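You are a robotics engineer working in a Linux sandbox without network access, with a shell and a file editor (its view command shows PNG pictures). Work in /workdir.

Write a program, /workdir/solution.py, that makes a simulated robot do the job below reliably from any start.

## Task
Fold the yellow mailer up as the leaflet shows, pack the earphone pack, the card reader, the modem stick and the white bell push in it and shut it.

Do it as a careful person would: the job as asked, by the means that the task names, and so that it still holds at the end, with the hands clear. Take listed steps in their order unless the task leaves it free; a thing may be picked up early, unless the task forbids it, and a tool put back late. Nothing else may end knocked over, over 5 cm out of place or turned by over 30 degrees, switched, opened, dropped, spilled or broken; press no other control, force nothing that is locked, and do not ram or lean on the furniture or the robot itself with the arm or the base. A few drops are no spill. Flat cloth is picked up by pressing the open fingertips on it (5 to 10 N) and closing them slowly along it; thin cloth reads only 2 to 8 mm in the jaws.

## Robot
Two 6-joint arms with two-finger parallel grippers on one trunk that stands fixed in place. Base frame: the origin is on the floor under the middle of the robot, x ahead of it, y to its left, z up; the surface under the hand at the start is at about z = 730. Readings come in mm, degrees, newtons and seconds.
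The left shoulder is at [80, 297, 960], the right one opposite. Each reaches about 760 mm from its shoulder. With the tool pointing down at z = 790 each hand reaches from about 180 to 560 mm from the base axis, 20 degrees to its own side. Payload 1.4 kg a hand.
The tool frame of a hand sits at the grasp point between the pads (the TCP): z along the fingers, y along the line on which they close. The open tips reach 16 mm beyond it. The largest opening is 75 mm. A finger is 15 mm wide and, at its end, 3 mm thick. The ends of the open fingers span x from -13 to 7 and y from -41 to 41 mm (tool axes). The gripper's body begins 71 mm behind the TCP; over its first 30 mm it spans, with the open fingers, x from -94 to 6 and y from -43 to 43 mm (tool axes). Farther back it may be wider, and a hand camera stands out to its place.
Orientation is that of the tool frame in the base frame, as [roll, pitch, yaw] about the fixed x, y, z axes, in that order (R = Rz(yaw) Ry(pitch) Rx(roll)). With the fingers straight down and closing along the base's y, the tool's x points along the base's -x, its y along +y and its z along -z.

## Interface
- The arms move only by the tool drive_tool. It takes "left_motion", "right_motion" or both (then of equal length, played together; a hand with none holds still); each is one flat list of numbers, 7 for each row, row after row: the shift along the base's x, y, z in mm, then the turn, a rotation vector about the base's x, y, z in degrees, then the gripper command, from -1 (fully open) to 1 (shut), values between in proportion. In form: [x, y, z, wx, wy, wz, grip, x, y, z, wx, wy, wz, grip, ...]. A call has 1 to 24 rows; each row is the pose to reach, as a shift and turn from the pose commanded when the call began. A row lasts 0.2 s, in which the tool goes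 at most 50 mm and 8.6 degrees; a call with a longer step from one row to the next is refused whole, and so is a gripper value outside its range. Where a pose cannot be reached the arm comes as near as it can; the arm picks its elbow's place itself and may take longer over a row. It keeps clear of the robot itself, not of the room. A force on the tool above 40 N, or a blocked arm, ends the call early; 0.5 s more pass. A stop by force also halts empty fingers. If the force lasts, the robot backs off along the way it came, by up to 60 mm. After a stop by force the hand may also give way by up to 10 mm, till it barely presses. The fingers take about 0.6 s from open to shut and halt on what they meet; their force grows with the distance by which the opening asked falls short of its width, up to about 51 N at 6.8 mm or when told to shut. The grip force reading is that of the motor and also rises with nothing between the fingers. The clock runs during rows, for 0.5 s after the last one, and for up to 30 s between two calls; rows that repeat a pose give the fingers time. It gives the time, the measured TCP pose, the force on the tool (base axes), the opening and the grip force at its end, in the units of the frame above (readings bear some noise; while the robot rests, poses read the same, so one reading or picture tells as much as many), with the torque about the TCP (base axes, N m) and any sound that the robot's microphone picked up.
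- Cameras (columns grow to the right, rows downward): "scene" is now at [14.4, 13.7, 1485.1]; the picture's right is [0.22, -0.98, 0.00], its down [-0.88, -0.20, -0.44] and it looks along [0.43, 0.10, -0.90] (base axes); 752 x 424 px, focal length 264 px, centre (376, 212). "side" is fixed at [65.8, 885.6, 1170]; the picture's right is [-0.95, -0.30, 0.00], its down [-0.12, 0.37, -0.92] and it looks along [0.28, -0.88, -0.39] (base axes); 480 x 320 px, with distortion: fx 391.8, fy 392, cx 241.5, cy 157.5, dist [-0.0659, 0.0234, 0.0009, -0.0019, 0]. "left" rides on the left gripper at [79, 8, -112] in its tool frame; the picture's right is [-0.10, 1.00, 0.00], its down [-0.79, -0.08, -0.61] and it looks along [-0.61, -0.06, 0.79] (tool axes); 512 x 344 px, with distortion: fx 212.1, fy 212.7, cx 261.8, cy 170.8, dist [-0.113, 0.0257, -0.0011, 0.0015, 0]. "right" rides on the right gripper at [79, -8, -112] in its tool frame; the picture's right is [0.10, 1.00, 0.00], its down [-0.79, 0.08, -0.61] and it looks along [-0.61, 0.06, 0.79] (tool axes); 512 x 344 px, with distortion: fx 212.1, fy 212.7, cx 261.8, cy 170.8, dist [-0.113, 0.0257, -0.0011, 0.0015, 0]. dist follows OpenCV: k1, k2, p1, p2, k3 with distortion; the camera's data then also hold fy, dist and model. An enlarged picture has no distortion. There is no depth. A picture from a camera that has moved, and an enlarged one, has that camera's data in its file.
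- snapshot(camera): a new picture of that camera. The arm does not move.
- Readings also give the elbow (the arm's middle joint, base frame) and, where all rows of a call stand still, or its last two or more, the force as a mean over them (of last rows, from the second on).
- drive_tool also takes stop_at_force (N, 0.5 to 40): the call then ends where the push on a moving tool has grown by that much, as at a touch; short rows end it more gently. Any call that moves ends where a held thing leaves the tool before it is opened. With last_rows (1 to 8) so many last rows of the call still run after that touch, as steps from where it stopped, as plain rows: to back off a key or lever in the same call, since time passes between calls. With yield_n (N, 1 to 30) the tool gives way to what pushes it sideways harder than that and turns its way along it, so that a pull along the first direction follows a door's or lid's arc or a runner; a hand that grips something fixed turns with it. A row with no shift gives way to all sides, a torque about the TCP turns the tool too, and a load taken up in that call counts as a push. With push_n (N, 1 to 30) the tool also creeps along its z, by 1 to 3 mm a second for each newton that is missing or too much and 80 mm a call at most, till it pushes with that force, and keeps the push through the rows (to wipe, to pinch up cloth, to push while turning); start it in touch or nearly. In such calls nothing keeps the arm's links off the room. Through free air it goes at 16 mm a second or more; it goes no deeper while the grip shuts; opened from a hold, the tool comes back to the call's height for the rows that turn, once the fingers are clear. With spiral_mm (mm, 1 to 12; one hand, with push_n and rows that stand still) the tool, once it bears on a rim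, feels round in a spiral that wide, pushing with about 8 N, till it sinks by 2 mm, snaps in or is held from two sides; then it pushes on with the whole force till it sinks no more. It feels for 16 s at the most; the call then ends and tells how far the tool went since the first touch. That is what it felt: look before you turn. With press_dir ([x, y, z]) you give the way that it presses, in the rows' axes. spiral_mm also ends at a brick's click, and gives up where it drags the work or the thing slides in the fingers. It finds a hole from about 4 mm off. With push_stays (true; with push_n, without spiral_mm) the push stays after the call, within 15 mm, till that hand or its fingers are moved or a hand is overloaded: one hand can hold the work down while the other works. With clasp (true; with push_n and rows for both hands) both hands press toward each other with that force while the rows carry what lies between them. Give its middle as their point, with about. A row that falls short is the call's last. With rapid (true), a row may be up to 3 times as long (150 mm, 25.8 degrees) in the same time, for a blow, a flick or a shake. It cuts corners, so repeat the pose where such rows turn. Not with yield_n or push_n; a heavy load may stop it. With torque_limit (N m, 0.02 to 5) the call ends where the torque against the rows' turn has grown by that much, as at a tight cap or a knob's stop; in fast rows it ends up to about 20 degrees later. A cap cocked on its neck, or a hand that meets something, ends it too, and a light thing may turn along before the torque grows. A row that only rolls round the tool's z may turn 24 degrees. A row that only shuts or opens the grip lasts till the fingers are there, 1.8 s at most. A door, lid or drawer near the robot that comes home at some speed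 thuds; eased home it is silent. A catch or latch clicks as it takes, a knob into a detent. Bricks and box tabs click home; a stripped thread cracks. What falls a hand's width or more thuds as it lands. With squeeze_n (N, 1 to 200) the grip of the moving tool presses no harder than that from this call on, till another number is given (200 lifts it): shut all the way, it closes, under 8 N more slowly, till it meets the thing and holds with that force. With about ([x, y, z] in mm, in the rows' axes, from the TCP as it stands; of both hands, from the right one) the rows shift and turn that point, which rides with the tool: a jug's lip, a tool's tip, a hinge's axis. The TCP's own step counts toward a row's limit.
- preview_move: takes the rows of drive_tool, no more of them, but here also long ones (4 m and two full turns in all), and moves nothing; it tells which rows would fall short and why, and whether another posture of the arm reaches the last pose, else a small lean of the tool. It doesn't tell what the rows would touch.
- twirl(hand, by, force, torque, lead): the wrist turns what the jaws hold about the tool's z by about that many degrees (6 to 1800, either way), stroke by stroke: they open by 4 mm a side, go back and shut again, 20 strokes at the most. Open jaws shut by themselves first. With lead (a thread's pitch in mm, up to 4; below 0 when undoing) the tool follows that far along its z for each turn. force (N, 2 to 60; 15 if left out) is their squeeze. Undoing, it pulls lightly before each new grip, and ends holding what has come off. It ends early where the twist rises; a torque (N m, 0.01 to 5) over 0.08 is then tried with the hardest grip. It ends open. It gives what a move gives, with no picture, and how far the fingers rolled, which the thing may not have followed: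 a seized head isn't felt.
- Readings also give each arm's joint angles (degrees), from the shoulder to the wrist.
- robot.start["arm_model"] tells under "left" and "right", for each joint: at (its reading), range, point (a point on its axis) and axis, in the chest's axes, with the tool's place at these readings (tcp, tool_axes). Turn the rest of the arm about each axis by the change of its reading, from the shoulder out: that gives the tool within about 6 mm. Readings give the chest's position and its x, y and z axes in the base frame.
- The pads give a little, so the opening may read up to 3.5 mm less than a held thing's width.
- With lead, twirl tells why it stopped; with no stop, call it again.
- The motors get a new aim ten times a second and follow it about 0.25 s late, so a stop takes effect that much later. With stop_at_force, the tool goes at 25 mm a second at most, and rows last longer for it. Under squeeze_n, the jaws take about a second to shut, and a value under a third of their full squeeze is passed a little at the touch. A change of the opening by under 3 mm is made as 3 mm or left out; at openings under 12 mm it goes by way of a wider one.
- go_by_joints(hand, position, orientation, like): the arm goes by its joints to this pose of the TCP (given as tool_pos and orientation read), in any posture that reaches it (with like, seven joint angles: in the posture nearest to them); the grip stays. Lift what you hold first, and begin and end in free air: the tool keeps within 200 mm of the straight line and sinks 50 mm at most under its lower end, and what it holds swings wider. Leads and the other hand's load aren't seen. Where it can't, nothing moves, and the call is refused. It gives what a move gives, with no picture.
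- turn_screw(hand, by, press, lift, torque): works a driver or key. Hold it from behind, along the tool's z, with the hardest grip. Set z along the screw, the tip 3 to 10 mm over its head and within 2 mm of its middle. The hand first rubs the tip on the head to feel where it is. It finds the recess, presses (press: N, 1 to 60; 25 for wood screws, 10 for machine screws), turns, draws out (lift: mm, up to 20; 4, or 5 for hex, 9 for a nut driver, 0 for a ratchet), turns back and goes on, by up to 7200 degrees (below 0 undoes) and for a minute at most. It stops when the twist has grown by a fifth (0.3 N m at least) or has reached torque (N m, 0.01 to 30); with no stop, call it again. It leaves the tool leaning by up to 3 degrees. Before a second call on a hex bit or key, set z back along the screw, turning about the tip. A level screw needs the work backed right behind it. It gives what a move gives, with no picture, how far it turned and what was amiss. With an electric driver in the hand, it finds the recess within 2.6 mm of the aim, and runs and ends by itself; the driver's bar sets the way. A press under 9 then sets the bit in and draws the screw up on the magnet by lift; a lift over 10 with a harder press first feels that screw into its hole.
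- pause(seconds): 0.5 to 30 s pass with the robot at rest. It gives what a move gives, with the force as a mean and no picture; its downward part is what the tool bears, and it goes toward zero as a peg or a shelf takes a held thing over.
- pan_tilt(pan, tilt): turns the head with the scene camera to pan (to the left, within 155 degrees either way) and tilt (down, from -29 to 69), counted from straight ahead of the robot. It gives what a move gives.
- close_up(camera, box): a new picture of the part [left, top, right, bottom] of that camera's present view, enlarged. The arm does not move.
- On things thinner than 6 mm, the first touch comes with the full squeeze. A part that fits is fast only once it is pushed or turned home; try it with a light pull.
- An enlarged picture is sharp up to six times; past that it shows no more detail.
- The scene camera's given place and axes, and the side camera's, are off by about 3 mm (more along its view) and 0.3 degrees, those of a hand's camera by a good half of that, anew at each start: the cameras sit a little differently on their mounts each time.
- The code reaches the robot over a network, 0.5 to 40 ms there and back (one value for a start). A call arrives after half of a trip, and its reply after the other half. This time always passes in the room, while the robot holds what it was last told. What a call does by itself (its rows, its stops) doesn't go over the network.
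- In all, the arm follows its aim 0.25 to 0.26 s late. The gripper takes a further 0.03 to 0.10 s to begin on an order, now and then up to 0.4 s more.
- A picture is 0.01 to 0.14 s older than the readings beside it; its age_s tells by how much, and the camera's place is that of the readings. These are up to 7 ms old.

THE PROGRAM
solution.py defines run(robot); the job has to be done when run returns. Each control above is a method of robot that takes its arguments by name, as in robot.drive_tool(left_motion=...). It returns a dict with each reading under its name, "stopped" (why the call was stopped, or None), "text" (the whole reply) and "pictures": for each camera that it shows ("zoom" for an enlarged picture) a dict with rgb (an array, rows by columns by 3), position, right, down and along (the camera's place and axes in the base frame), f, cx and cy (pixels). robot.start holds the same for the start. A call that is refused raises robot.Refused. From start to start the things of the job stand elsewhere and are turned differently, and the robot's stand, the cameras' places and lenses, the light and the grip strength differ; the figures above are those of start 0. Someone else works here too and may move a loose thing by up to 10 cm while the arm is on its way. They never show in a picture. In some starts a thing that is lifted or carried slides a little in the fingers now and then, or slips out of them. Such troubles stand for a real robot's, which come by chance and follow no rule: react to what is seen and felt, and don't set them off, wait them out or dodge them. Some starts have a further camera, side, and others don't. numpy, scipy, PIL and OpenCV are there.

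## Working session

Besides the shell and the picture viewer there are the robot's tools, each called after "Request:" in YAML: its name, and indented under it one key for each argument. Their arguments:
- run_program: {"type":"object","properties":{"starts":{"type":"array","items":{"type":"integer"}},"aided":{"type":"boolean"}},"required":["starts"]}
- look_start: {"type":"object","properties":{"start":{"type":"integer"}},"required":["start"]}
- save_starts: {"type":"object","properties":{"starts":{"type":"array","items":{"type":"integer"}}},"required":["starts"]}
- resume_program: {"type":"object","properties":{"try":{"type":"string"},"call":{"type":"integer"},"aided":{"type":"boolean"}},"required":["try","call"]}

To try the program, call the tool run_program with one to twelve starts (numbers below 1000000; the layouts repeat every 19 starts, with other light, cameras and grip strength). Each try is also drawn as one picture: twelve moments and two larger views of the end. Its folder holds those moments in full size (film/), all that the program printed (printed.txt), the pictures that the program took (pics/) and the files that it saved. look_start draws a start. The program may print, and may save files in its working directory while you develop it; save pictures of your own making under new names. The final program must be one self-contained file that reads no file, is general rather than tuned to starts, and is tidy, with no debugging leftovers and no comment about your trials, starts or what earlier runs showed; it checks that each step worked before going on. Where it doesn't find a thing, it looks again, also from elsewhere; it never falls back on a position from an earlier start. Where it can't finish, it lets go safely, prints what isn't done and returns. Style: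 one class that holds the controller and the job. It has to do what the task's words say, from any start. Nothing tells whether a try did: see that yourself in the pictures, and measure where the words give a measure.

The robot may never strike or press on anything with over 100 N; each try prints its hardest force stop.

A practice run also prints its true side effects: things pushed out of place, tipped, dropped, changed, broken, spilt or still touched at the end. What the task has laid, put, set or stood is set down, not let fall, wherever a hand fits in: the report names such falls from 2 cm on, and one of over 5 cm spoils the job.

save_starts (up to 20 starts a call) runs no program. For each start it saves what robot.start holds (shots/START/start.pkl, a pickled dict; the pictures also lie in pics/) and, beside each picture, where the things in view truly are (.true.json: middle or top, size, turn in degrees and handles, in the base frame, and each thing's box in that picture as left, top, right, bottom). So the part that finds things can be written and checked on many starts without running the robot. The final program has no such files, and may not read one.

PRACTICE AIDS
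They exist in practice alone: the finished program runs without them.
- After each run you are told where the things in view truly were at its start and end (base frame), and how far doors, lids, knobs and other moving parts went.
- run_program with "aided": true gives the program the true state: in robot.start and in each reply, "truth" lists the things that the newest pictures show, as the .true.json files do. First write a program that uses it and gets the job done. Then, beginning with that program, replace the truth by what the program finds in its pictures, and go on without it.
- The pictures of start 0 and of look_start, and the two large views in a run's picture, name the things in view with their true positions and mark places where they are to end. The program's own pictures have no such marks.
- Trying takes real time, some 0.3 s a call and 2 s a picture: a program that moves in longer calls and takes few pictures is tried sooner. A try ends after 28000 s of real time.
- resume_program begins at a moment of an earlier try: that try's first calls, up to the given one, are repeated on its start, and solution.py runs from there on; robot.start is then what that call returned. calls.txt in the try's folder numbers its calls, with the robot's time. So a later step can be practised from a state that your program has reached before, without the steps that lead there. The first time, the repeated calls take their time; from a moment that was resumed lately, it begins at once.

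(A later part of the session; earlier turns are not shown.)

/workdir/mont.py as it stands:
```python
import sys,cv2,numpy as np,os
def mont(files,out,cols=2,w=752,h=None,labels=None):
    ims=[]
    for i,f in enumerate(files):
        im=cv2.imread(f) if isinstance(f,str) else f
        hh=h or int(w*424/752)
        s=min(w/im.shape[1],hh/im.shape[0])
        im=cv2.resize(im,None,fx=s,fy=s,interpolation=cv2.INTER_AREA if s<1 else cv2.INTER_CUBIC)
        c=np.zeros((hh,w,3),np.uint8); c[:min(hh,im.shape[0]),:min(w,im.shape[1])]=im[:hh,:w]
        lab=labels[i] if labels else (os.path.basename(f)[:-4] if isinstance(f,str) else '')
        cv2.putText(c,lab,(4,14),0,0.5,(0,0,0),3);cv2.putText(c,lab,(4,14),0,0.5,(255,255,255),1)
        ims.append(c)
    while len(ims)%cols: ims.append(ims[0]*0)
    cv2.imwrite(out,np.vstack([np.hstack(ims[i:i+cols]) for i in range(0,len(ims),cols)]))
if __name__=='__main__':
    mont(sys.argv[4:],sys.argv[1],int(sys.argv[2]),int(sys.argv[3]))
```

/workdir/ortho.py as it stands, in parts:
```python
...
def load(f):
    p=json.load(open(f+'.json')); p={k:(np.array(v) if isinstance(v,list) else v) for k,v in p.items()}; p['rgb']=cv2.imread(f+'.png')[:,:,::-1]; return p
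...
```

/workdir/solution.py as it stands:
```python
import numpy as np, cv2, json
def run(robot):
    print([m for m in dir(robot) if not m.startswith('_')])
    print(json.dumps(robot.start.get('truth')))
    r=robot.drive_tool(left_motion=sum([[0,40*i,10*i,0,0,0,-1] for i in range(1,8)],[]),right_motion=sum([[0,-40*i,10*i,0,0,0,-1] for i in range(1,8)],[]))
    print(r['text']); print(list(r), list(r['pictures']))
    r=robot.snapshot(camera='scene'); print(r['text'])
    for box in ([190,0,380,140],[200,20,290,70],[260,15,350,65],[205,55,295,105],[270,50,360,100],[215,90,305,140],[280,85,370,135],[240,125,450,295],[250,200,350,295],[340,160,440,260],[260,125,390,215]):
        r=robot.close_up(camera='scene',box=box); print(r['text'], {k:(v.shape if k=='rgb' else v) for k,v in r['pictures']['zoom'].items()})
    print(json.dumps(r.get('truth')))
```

View /workdir/v/ortho.png

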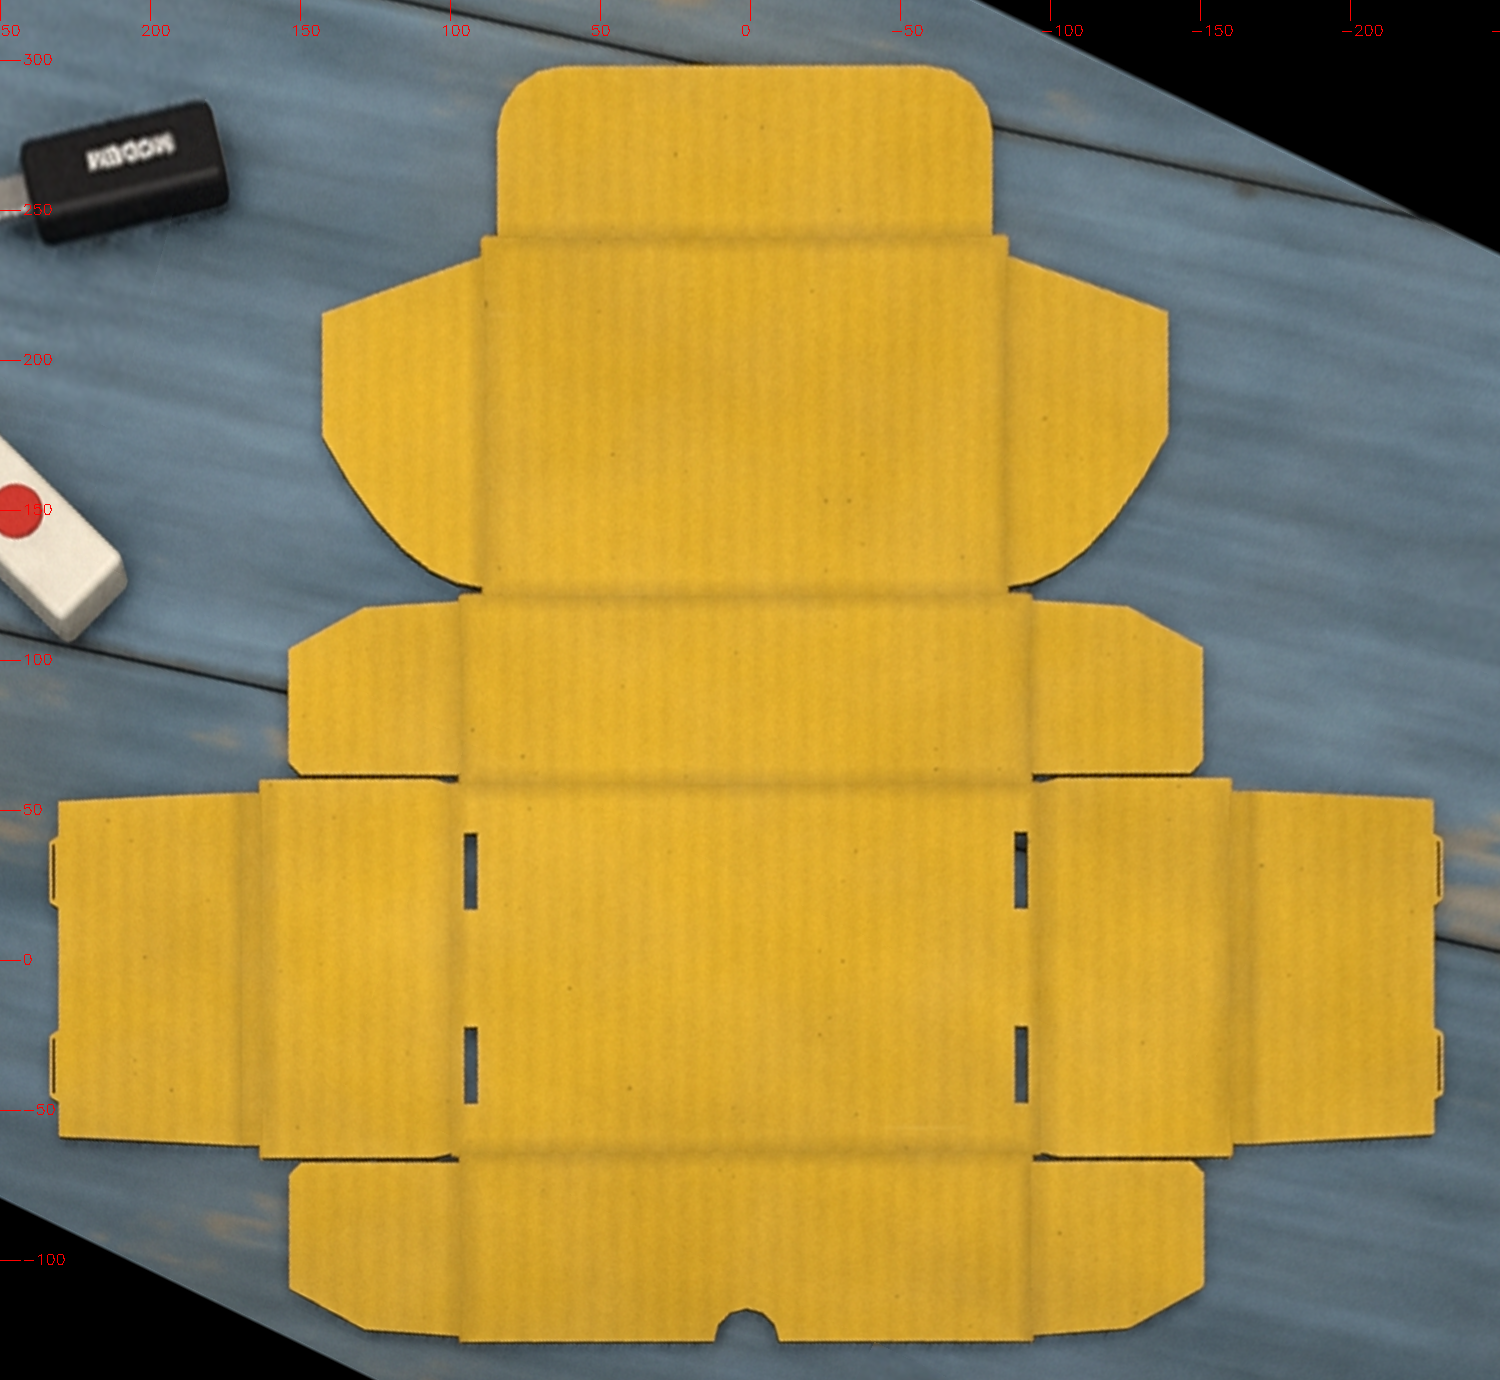

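```bash
cd /workdir; cat > kin_check.py <<'E'
import pickle,numpy as np
from scipy.spatial.transform import Rotation as Ro
def fk(m,q):
    R=np.eye(3);p=np.zeros(3);pts=[];axs=[]
    for i in (0,1,3,4,5,6):
        a=np.array(m['axis'][i]);a=a/np.linalg.norm(a);c=np.array(m['point'][i])
        pts.append(R@c+p);axs.append(R@a)
        Ri=Ro.from_rotvec(a*np.radians(q[i]-m['at'][i])).as_matrix()
        p=p+R@(c-Ri@c);R=R@Ri
    return R@np.array(m['tcp'])+p,R@np.array(m['tool_axes']).T,np.array(pts),np.array(axs)
np.set_printoptions(precision=3,suppress=True,linewidth=150)
for h in ('left','right'):
    P=[];A=[];T=[];RR=[]
    for s in range(19):
        st=pickle.load(open(f'shots/{s}/start.pkl','rb'))
        p,R,pts,axs=fk(st['arm_model'][h],[0,0,0,90,90,90,0]);P.append(pts);A.append(axs);T.append(p);RR.append(R)
    print(h);print(np.mean(P,0),np.std(P,0).max(),np.mean(A,0),np.mean(T,0),np.std(T,0),np.mean(RR,0),sep='\n')
E
python3 kin_check.py
```

```text
left
[[ 60.    300.    -40.9  ]
 [ 79.996 299.982  -0.   ]
 [ 79.987 299.968 264.003]
 [324.998 299.98  323.998]
 [364.503 299.989 249.999]
 [324.995 300.007 214.709]]
0.04245686252186587
[[ 0.  0. -1.]
 [-0.  1.  0.]
 [-0.  1.  0.]
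 [-0.  1.  0.]
 [ 1.  0.  0.]
 [ 0.  0.  1.]]
[280.982 300.004  83.711]
[0.026 0.038 0.04 ]
[[-1. -0. -0.]
 [-0.  1. -0.]
 [ 0. -0. -1.]]
right
[[  60.    -300.     -40.9  ]
 [  80.001 -299.971   -0.   ]
 [  80.003 -299.978  263.997]
 [ 325.006 -299.971  323.998]
 [ 364.512 -299.997  249.997]
 [ 324.993 -299.99   214.698]]
0.03522786733146145
[[ 0.  0.  1.]
 [-0.  1.  0.]
 [-0.  1.  0.]
 [-0.  1. -0.]
 [-1. -0.  0.]
 [ 0.  0. -1.]]
[ 281.    -299.991   83.706]
[0.038 0.033 0.033]
[[-1. -0.  0.]
 [ 0.  1.  0.]
 [ 0. -0. -1.]]
```

```bash
mkdir -p /workdir/dev; cd /workdir; cat > dev/base.py <<'E'
import json, pickle
import numpy as np, cv2
from scipy.spatial.transform import Rotation as Ro
np.set_printoptions(precision=1,suppress=True,linewidth=170)
DOWN=np.diag([-1.,1,-1])
def rot(v): return Ro.from_rotvec(np.radians(v)).as_matrix()
def rx(a): return rot([a,0,0])
def ry(a): return rot([0,a,0])
def rz(a): return rot([0,0,a])
def rvec(R): return np.degrees(Ro.from_matrix(R).as_rotvec())
def rpy(o): return Ro.from_euler('xyz',o,degrees=True).as_matrix()
LO=np.array([-148,-88,2,-88,2,-118.]);HI=np.array([173,118,175,88,178,118.])
Q0=np.array([0,0,90,90,90,0.])
def chain(h,q):
    s=1 if h=='left' else -1
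    P=np.array([[60,0,-40.9],[80,0,0],[80,0,264],[325,0,324],[364.5,0,250],[325,0,214.7]])+[0,300*s,960]
    A=np.array([[0,0,-s],[0,1,0],[0,1,0],[0,1,0],[s,0,0],[0,0,s]],float)
    R=np.eye(3);p=np.zeros(3);pts=[];axs=[]
    for i in range(6):
        pts.append(R@P[i]+p);axs.append(R@A[i])
        Ri=cv2.Rodrigues(A[i]*np.radians(q[i]-Q0[i]))[0]
        p=p+R@(P[i]-Ri@P[i]);R=R@Ri
    return R@np.array([281,300*s,1043.7])+p,R@DOWN,np.array(pts),np.array(axs)
def ik(h,p,R,q=None,n=60):
    q=np.array([0,20,80,70,90,0.]) if q is None else np.array(q,float)
    for _ in range(n):
        p1,R1,pts,axs=chain(h,q)
        e=np.r_[p-p1,200*np.radians(rvec(R@R1.T))]
        if np.abs(e).max()<0.02:break
        J=np.vstack([np.cross(axs,p1-pts).T,200*axs.T])
        d=np.degrees(np.linalg.solve(J.T@J+25*np.eye(6),J.T@e))
        q=q+d*min(1,20/np.abs(d).max())
    return q,np.linalg.norm(e)
def margin(q): return np.minimum(q-LO,HI-q)
class Bot:
    def __init__(s,robot,cmd=None):
        s.r=robot;s.last=robot.start;s.log=[];s.n=0
        s.cmd={h:list(s.read(h))+[1-2*min(75,s.last[h+'_opening'])/75] for h in('left','right')}
    def read(s,h): return np.array(s.last[h+'_tool_pos']),rpy(s.last[h+'_orientation'])
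    def q(s,h): return np.delete(s.last[h+'_joint angles'],2)
    def keep(s,r,kind):
        s.n+=1
        if 'left_tool_pos' in r: s.last=r
        s.log.append(dict(n=s.n,kind=kind,cmd={h:list(c) for h,c in s.cmd.items()},last={k:v for k,v in s.last.items() if k not in('pictures','text','truth','arm_model')},truth=r.get('truth')))
        return r
    def save(s): pickle.dump(s.log,open('log.pkl','wb'))
    def snap(s,c): return s.keep(s.r.snapshot(camera=c),'snap '+c)['pictures'][c]
    def zoom(s,c,box): return s.keep(s.r.close_up(camera=c,box=[int(b) for b in box]),'zoom '+c)['pictures']['zoom']
    def zoom_at(s,c,X,w):
        p=s.r.start['pictures'][c] if c in s.r.start['pictures'] else s.cams[c]
        d=np.array(X)-p['position'];z=d@p['along'];u=p['cx']+p['f']*d@p['right']/z;v=p['cy']+p['f']*d@p['down']/z
        H,W=p['rgb'].shape[:2];a=w/2*p['f']/z;b=a*H/W
        u=np.clip(u,a,W-a);v=np.clip(v,b,H-b)
        return s.zoom(c,[u-a,v-b,u+a,v+b])
    def go(s,left=None,right=None,step=40,turn=7.5,hold=0,**kw):
        """each: list of (p,R,g) waypoints; None entries keep the value"""
        W={h:w for h,w in(('left',left),('right',right)) if w is not None}
        W={h:([w] if isinstance(w,tuple) else w) for h,w in W.items()}
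        cur={h:list(s.cmd[h]) for h in W};rows={h:[] for h in W}
        for k in range(max(len(w) for w in W.values())):
            tg={h:[c if t is None else t for c,t in zip(cur[h],(tuple(W[h][k])+(None,)*3)[:3] if k<len(W[h]) else (None,)*3)] for h in W}
            n=int(max(1,max(max(np.ceil(np.linalg.norm(tg[h][0]-cur[h][0])/step-1e-6),np.ceil(np.linalg.norm(rvec(tg[h][1]@cur[h][1].T))/turn-1e-6)) for h in W)))
            for h in W:
                w=rvec(tg[h][1]@cur[h][1].T)
                for i in range(1,n+1):
                    t=i/n;rows[h].append([cur[h][0]+t*(np.array(tg[h][0])-cur[h][0]),rot(w*t)@cur[h][1],cur[h][2]+t*(tg[h][2]-cur[h][2])])
                cur[h]=rows[h][-1]
        for h in W: rows[h]+=[rows[h][-1]]*hold
        N=len(rows[h])
        for a in range(0,N,24):
            args={}
            for h in W:
                p0,R0,_=s.cmd[h]
                args[h+'_motion']=[float(x) for p,R,g in rows[h][a:a+24] for x in np.r_[p-p0,rvec(R@R0.T),np.clip(g,-1,1)]]
            r=s.r.drive_tool(**args,**kw)
            for h in W: s.cmd[h]=list(rows[h][a:a+24][-1])
            s.keep(r,'go')
            short=[k for k in r if 'out of reach' in k]
            if r['stopped'] or short or 'push_n' in kw:
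                print(s.n,'STOP',r['stopped'],[r[k] for k in short])
                for h in W: s.cmd[h][:2]=s.read(h)
                if r['stopped'] or short:return False
        return True
    def show(s,h,tag=''):
        p,R=s.read(h)
        print(s.n,tag,h,'p',p,'err',p-s.cmd[h][0],rvec(R@s.cmd[h][1].T),'F',np.array(s.last[h+'_contact_force']),'q',s.q(h),'o',s.last[h+'_opening'],s.last.get('sound',''))
E
cat > dev/e1.py <<'E'
def run(robot):
    b=Bot(robot)
    T={t['name']:t for t in robot.start['truth']}['yellow mailer']
    c=np.array(T['centre'])
    park={'left':(np.array([300,380,960.]),DOWN,1),'right':(np.array([300,-380,960.]),DOWN,1)}
    b.go(park['left'],park['right'])
    b.zoom_at('scene',c+[80,0,0],900)
    b.zoom_at('scene',c+[0,0,0],560)
    rng=np.random.default_rng(0)
    for h,sg in(('left',1),('right',-1)):
        k=0
        while k<22:
            R=rz(rng.uniform(-70,70)-30*sg)@ry(rng.uniform(-35,25))@rx(rng.uniform(-30,30))@DOWN
            p=c+[rng.uniform(-80,160),rng.uniform(-120,160)*sg,rng.uniform(50,170)]
            q,e=ik(h,p,R)
            cam=p+R@[79,0,-112];al=R@[-.61,0,.79]
            d=R@[-.35,0,.93];hit=cam+d*(733-cam[2])/d[2]
            if e>0.1 or margin(q).min()<8 or np.linalg.norm((hit-c-[30,0,0])[:2])>110: continue
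            k+=1
            b.go(**{h:(p,R,-1)});b.show(h)
            b.snap(h)
        b.go(**{h:park[h]})
    # gripper portraits
    for R,g in((DOWN,1),(rz(-90)@DOWN,1),(DOWN,-1),(rz(-90)@DOWN,-1)):
        p=np.array([330,250,900.])
        b.go(left=(p,R,g),hold=3);b.show('left')
        b.zoom_at('side',p+[0,0,70],420)
    b.save()
E
cat > mk.sh <<'E'
#!/bin/bash
cd /workdir; cat "$@" > solution.py
E
chmod +x mk.sh; ./mk.sh dev/base.py dev/e1.py
```

```text
(no output)
```

Request:
run_program:
  starts: [6]
  aided: true

```text
start 6: the program ran to its end; ended at 116 s after 101 calls; force stops 0; side effects: none; picture: runs/003_start6/film.png
truly, at the start (base frame, mm): yellow mailer middle [389.0, -10.0, 731.0], turned -91.0 degrees; earphone pack middle [549.0, -370.0, 738.0], turned 3.0 degrees; yellow mailer inside top [393.0, -11.0, 733.0], turned -91.0 degrees; card reader middle [543.0, -234.0, 738.0], turned -74.0 degrees; modem stick middle [475.0, 277.0, 738.0], turned 90.0 degrees; white bell push middle [624.0, 239.0, 739.0], turned 139.0 degrees; yellow mailer right wall top middle [384.0, -175.0, 731.0], turned to 0.0 degrees (shut 90.0, open 0.0); yellow mailer right inner wall middle [384.0, -210.0, 731.0], turned to 0.0 degrees (shut 90.0, open 0.0); yellow mailer right outer wall middle [385.0, -140.0, 731.0], turned to 0.0 degrees (shut 90.0, open 0.0); yellow mailer right front ear middle [294.0, -130.0, 731.0], turned to -0.0 degrees (shut 90.0, open 0.0); yellow mailer right back ear middle [477.0, -135.0, 731.0], turned to 0.0 degrees (shut 90.0, open 0.0); yellow mailer front wall middle [296.0, -8.0, 731.0], turned to 0.0 degrees (shut 90.0, open 0.0); yellow mailer back wall middle [482.0, -13.0, 731.0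], turned to -0.0 degrees (shut 90.0, open 0.0); yellow mailer right lid wing middle [571.0, -126.0, 731.0], turned to 0.0 degrees (shut 90.0, open 0.0); yellow mailer lid middle [573.0, -15.0, 731.0], turned to -0.0 degrees (shut 90.0, open 0.0); yellow mailer left front ear middle [300.0, 114.0, 731.0], turned to -0.0 degrees (shut 90.0, open 0.0)
truly, at the end (base frame, mm): yellow mailer middle [389.0, -10.0, 731.0], turned -91.0 degrees; earphone pack middle [549.0, -370.0, 738.0], turned 3.0 degrees; yellow mailer inside top [393.0, -11.0, 733.0], turned -91.0 degrees; card reader middle [543.0, -234.0, 738.0], turned -74.0 degrees; modem stick middle [475.0, 277.0, 738.0], turned 90.0 degrees; white bell push middle [624.0, 239.0, 739.0], turned 139.0 degrees; yellow mailer left inner wall middle [394.0, 189.0, 731.0], turned to 0.0 degrees (shut 90.0, open 0.0); yellow mailer left wall top middle [393.0, 154.0, 731.0], turned to 0.0 degrees (shut 90.0, open 0.0); yellow mailer left front ear middle [300.0, 114.0, 731.0], turned to -0.0 degrees (shut 90.0, open 0.0); yellow mailer left outer wall middle [392.0, 120.0, 731.0], turned to 0.0 degrees (shut 90.0, open 0.0); yellow mailer left back ear middle [483.0, 110.0, 731.0], turned to 0.0 degrees (shut 90.0, open 0.0); yellow mailer right inner wall middle [384.0, -210.0, 731.0], turned to 0.0 degrees (shut 90.0, open 0.0); yellow mailer front wall middle [296.0, -8.0, 731.0], turned to 0.0 degrees (shut 90.0, open 0.0); yellow mailer right wall top middle [384.0, -175.0, 731.0], turned to 0.0 degrees (shut 90.0, open 0.0); yellow mailer right front ear middle [294.0, -130.0, 731.0], turned to -0.0 degrees (shut 90.0, open 0.0); yellow mailer right outer wall middle [385.0, -140.0, 731.0], turned to 0.0 degrees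 (shut 90.0, open 0.0)
truly, parts that move: yellow mailer right wall top turns from 90 (shut) to 0 (open) degrees: 0 at the start, 0 to 0 on the way, 0 at the end; yellow mailer right inner wall turns from 90 (shut) to 0 (open) degrees: 0 at the start, 0 to 0 on the way, 0 at the end; yellow mailer right outer wall turns from 90 (shut) to 0 (open) degrees: 0 at the start, 0 to 0 on the way, 0 at the end; yellow mailer right front ear turns from 90 (shut) to 0 (open) degrees: -0 at the start, -0 to -0 on the way, -0 at the end; yellow mailer right back ear turns from 90 (shut) to 0 (open) degrees: 0 at the start, 0 to 0 on the way, 0 at the end; yellow mailer front wall turns from 90 (shut) to 0 (open) degrees: 0 at the start, 0 to 0 on the way, 0 at the end; yellow mailer back wall turns from 90 (shut) to 0 (open) degrees: -0 at the start, -0 to -0 on the way, -0 at the end; yellow mailer right lid wing turns from 90 (shut) to 0 (open) degrees: 0 at the start, 0 to 0 on the way, 0 at the end
q [ 65.   57.   62.9  70.8 118.4 -15.7] o 75.0 
65  right p [316.  -75.4 806.1] err [ 0.3  1.1 -1.3] [-0.5  0.3 -0.3] F [ 1.3  5.3 -0.7] q [ 43.7  10.  149.2 -19.7  85.4 -39.4] o 75.0 
67  right p [ 420.4 -121.   846.1] err [-0.6  1.4  2.2] [-0.2 -0.9  0.7] F [-12.2  -3.6   0.2] q [ 20.5  50.8  65.   71.5  70.5 -20. ] o 75.0 
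69  right p [ 405.6 -113.9  833.4] err [ 1.8 -2.7 -3.4] [-0.7  0.8 -0.9] F [ 8.5  3.4 -1.1] q [ 23.8  26.3 106.7  32.6  67.8 -52.2] o 75.0 
71  right p [515.1  16.3 803.8] err [ 3.3 -3.4  4.2] [ 0.5 -0.7  0.1] F [-14.2  -8.4  -0.5] q [30.6 72.4 31.  59.1 77.2  4.8] o 75.0 
73  right p [397.9  48.9 822.9] err [-0.4 -1.9 -7.2] [-0.5  0.8  0.1] F [11.   7.4 -1.1] q [37.9 49.4 72.3 49.  80.6 67.6] o 75.0 
75  right p [387.  -48.7 855.4] err [-0.4  1.  -4. ] [-0.6  0.5 -0.3] F [ 4.9  4.9 -0.2] q [ 37.1  19.5 113.6  17.2  82.5 -24.9] o 75.0 
77  right p [317.    6.1 825.9] err [ 4.2 -0.   4.8] [ 0. -1.  0.] F [ 0.8 -1.   3. ] q [ 40.3  21.1 124.    6.   79.1  55.7] o 75.0 
79  right p [456.6 -29.9 805.9] err [-2.7 -0.8  2.4] [ 0.4  0.4 -0.4] F [-6.9 -5.8  1. ] q [ 39.8  44.1  85.6  28.3 104.1  -7.4] o 75.0 
81  right p [445.   11.2 839.4] err [-0.2  0.5  3.6] [-0.1 -0.7 -0.5] F [-10.5  -7.4  -0.1] q [ 39.5  47.3  69.6  47.6  80.9 -45.5] o 75.0 
83  right p [308.8 -26.3 850.1] err [-0.3 -1.2 -3.9] [-0.4  0.4  0.3] F [ 5.3  5.6 -1.7] q [ 53.2  12.1 126.1  10.7 104.4   7.9] o 75.0 
85  right p [415.2 -72.9 786.2] err [0.6 0.9 3.6] [-0.1 -0.8  0.7] F [-12.6  -5.6   1.5] q [27.7 56.6 67.  61.  84.6 28. ] o 75.0 
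87  right p [394.4 -50.7 837.6] err [-0.2 -1.6 -3.8] [-0.4  0.7  0.2] F [ 5.7  2.5 -2.9] q [ 37.8  19.6 120.6   8.7 105.3  56.7] o 75.0 
89  right p [338.3 -80.1 830.6] err [-0.3  0.7  1.3] [-0.1 -0.6 -0.2] F [-5.1 -0.8 -0.2] q [ 29.1  16.1 125.7  13.6  65.6 -17.6] o 75.0 
91  right p [313.9 -49.4 883.9] err [-0.3 -1.9  0.1] [ 0.3 -0.1  0.1] F [-3.7 -3.7 -1.7] q [ 43.   18.2 104.8  42.9  84.6  -6.7] o 75.0 
94  left p [329.6 251.3 902.1] err [-0.4  1.3  2.1] [-0.1 -0.4 -0.3] F [-0.3  0.6  1.3] q [  8.9  12.  109.1  58.4  90.    8.6] o 0.0 
96  left p [330.2 249.8 898.8] err [ 0.2 -0.2 -1.2] [0.1 0.6 0.7] F [ 2.9 -0.8  0.1] q [ 19.1   6.7 116.3  57.6  89.9 -70.2] o 0.0 
98  left p [330.3 249.  899.7] err [ 0.3 -1.  -0.3] [-0.1 -0.2 -0.6] F [-0.6 -1.1 -0.5] q [  9.3  12.6 109.1  58.2  90.    8.7] o 75.0 
100  left p [331.1 250.6 899. ] err [ 1.1  0.6 -1. ] [-0.   0.2  0.7] F [ 4.5 -1.8  0. ] q [ 18.9   6.5 116.4  57.3  89.9 -70.4] o 75.0
```

```bash
cd /workdir; P=runs/003_start6/pics; ls runs/003_start6; python3 mont.py v/a.png 2 720 $P/095_zoom.png $P/097_zoom.png $P/099_zoom.png $P/101_zoom.png; python3 mont.py v/b.png 4 380 $(ls $P/0*_left.png | head -13 | tail -12)
```

```text
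calls.txt
film
film.png
log.pkl
pics
printed.txt
solution.py[ WARN:0@0.022] global loadsave.cpp:275 findDecoder imread_('runs/003_start6/pics/095_zoom.png'): can't open/read file: check file path/integrity
Traceback (most recent call last):
  File "/workdir/mont.py", line 16, in <module>
    mont(sys.argv[4:],sys.argv[1],int(sys.argv[2]),int(sys.argv[3]))
    ~~~~^^^^^^^^^^^^^^^^^^^^^^^^^^^^^^^^^^^^^^^^^^^^^^^^^^^^^^^^^^^^
  File "/workdir/mont.py", line 7, in mont
    s=min(w/im.shape[1],hh/im.shape[0])
            ^^^^^^^^
AttributeError: 'NoneType' object has no attribute 'shape'
```

View /workdir/v/a.png

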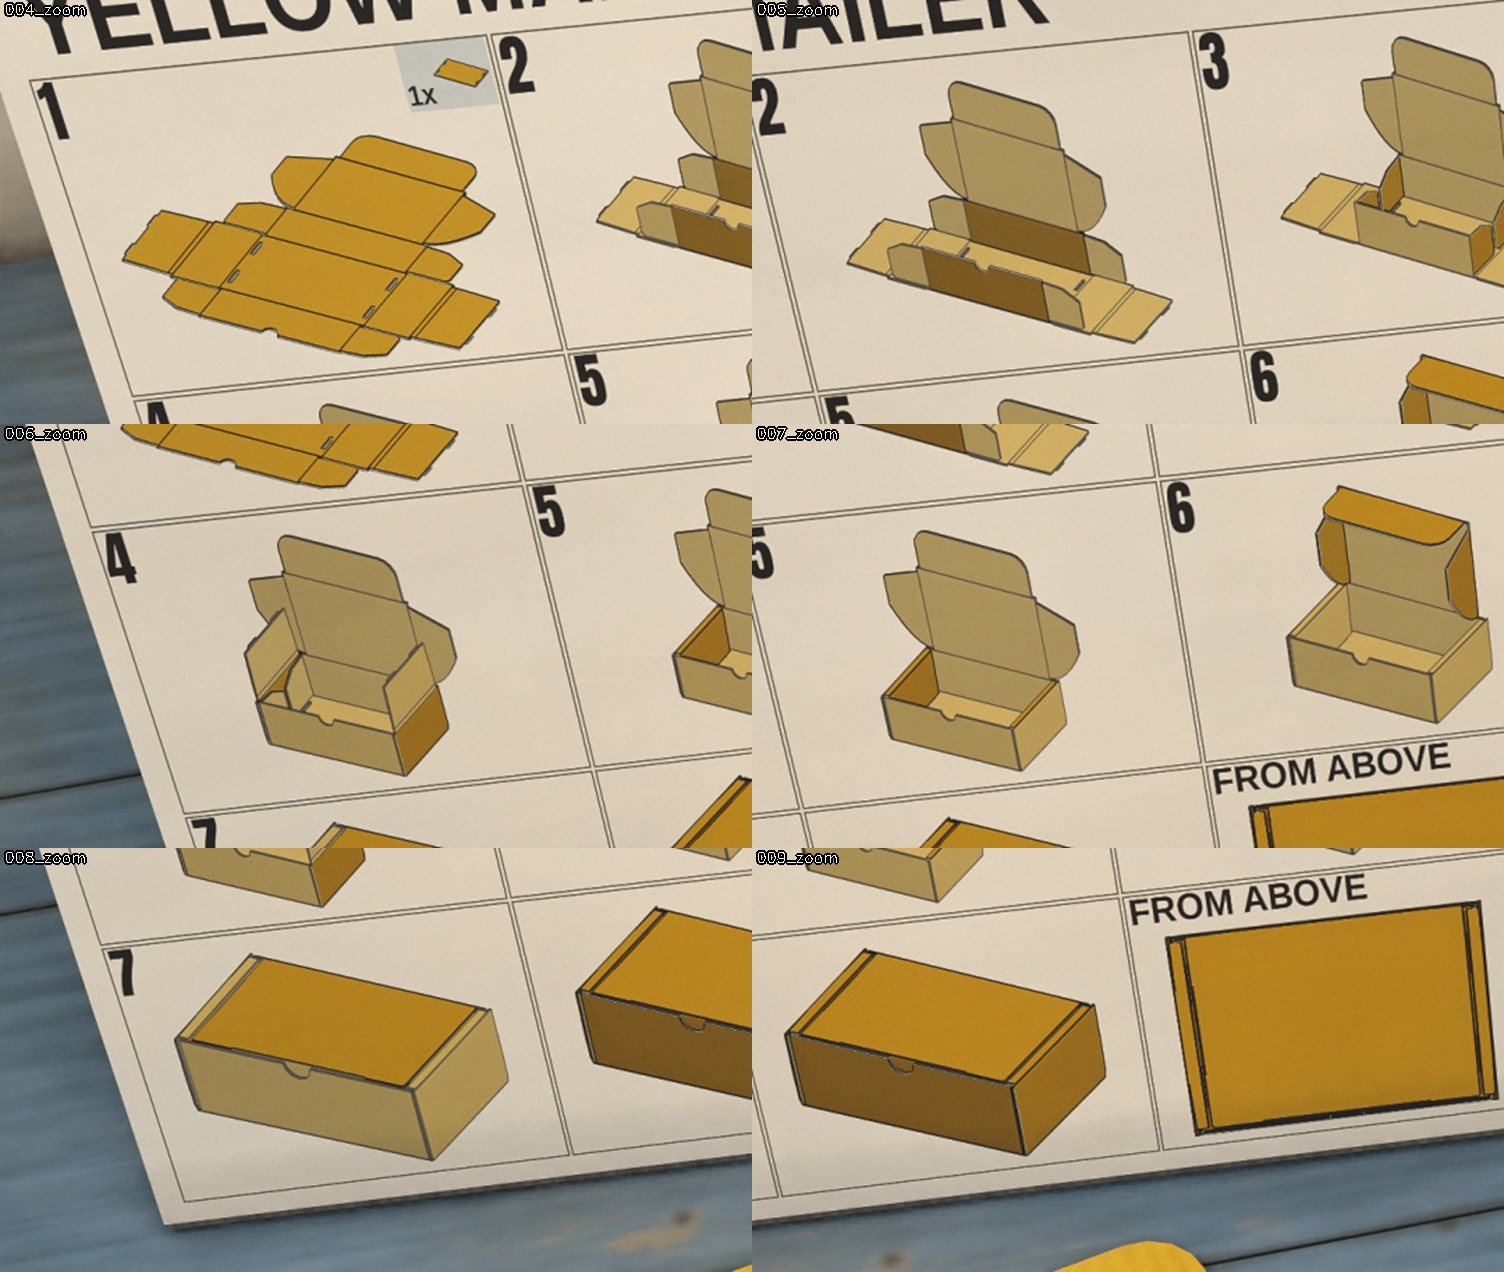

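View /workdir/v/b.png

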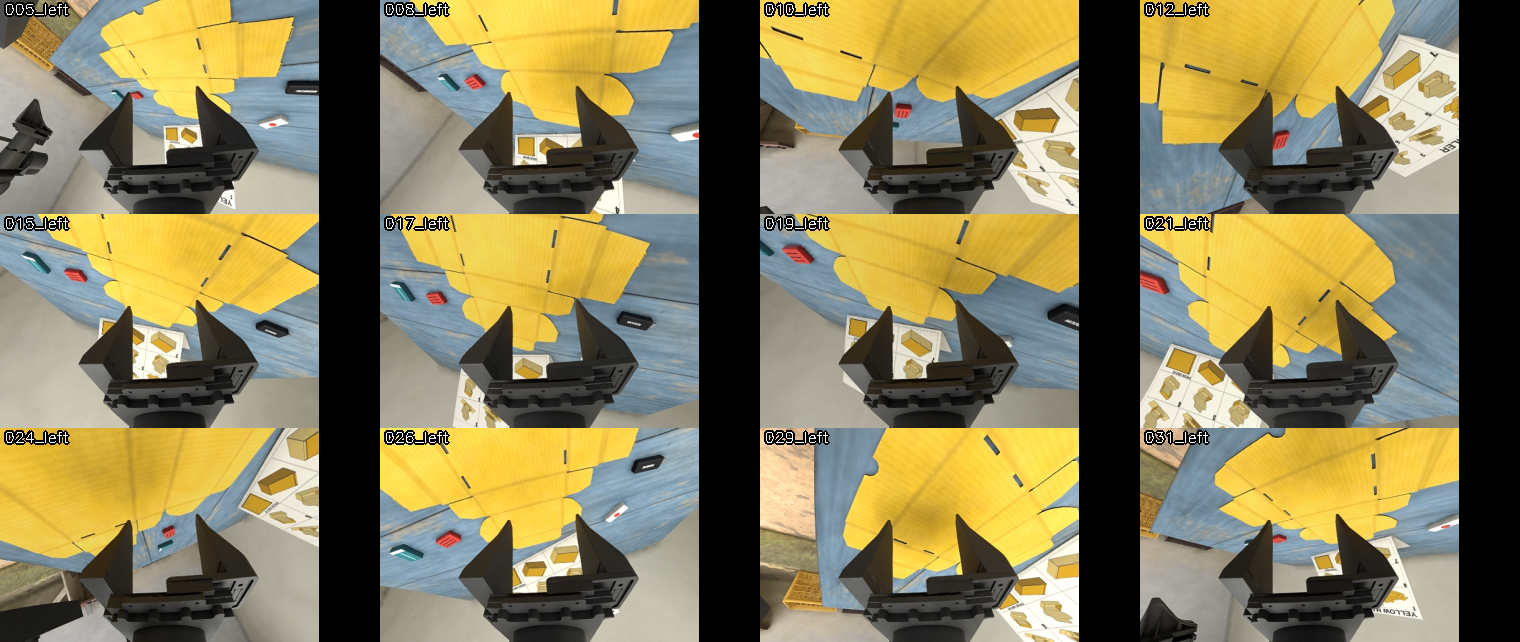

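```bash
cd /workdir; ls runs/003_start6/pics | grep png | tr '\n' ' '; ls runs/003_start6/pics | grep -v -e png -e json; tail -3 runs/003_start6/calls.txt
```

```text
000_left.png 000_right.png 000_scene.png 000_side.png 002_zoom.png 003_zoom.png 005_left.png 008_left.png 010_left.png 012_left.png 015_left.png 017_left.png 019_left.png 021_left.png 024_left.png 026_left.png 029_left.png 031_left.png 033_left.png 035_left.png 038_left.png 040_left.png 043_left.png 045_left.png 047_left.png 050_left.png 052_left.png 055_left.png 058_right.png 061_right.png 063_right.png 065_right.png 068_right.png 070_right.png 072_right.png 075_right.png 077_right.png 079_right.png 082_right.png 084_right.png 086_right.png 089_right.png 091_right.png 094_right.png 096_right.png 098_right.png 101_right.png 103_right.png 105_right.png 108_right.png 111_zoom.png 114_zoom.png 116_zoom.png 119_zoom.png 99 112.1 s close_up
100 115.6 s drive_tool
101 115.7 s close_up
```

```bash
cd /workdir; P=runs/003_start6/pics; python3 mont.py v/a.png 2 720 $P/111_zoom.png $P/114_zoom.png $P/116_zoom.png $P/119_zoom.png; head -12 runs/003_start6/calls.txt
```

```text
1 1.8 s drive_tool
2 1.8 s close_up
3 1.8 s close_up
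4 3.9 s drive_tool
5 3.9 s snapshot
6 5.7 s drive_tool
7 5.7 s snapshot
8 7.7 s drive_tool
9 7.7 s snapshot
10 9.3 s drive_tool
11 9.3 s snapshot
12 12.0 s drive_tool
```

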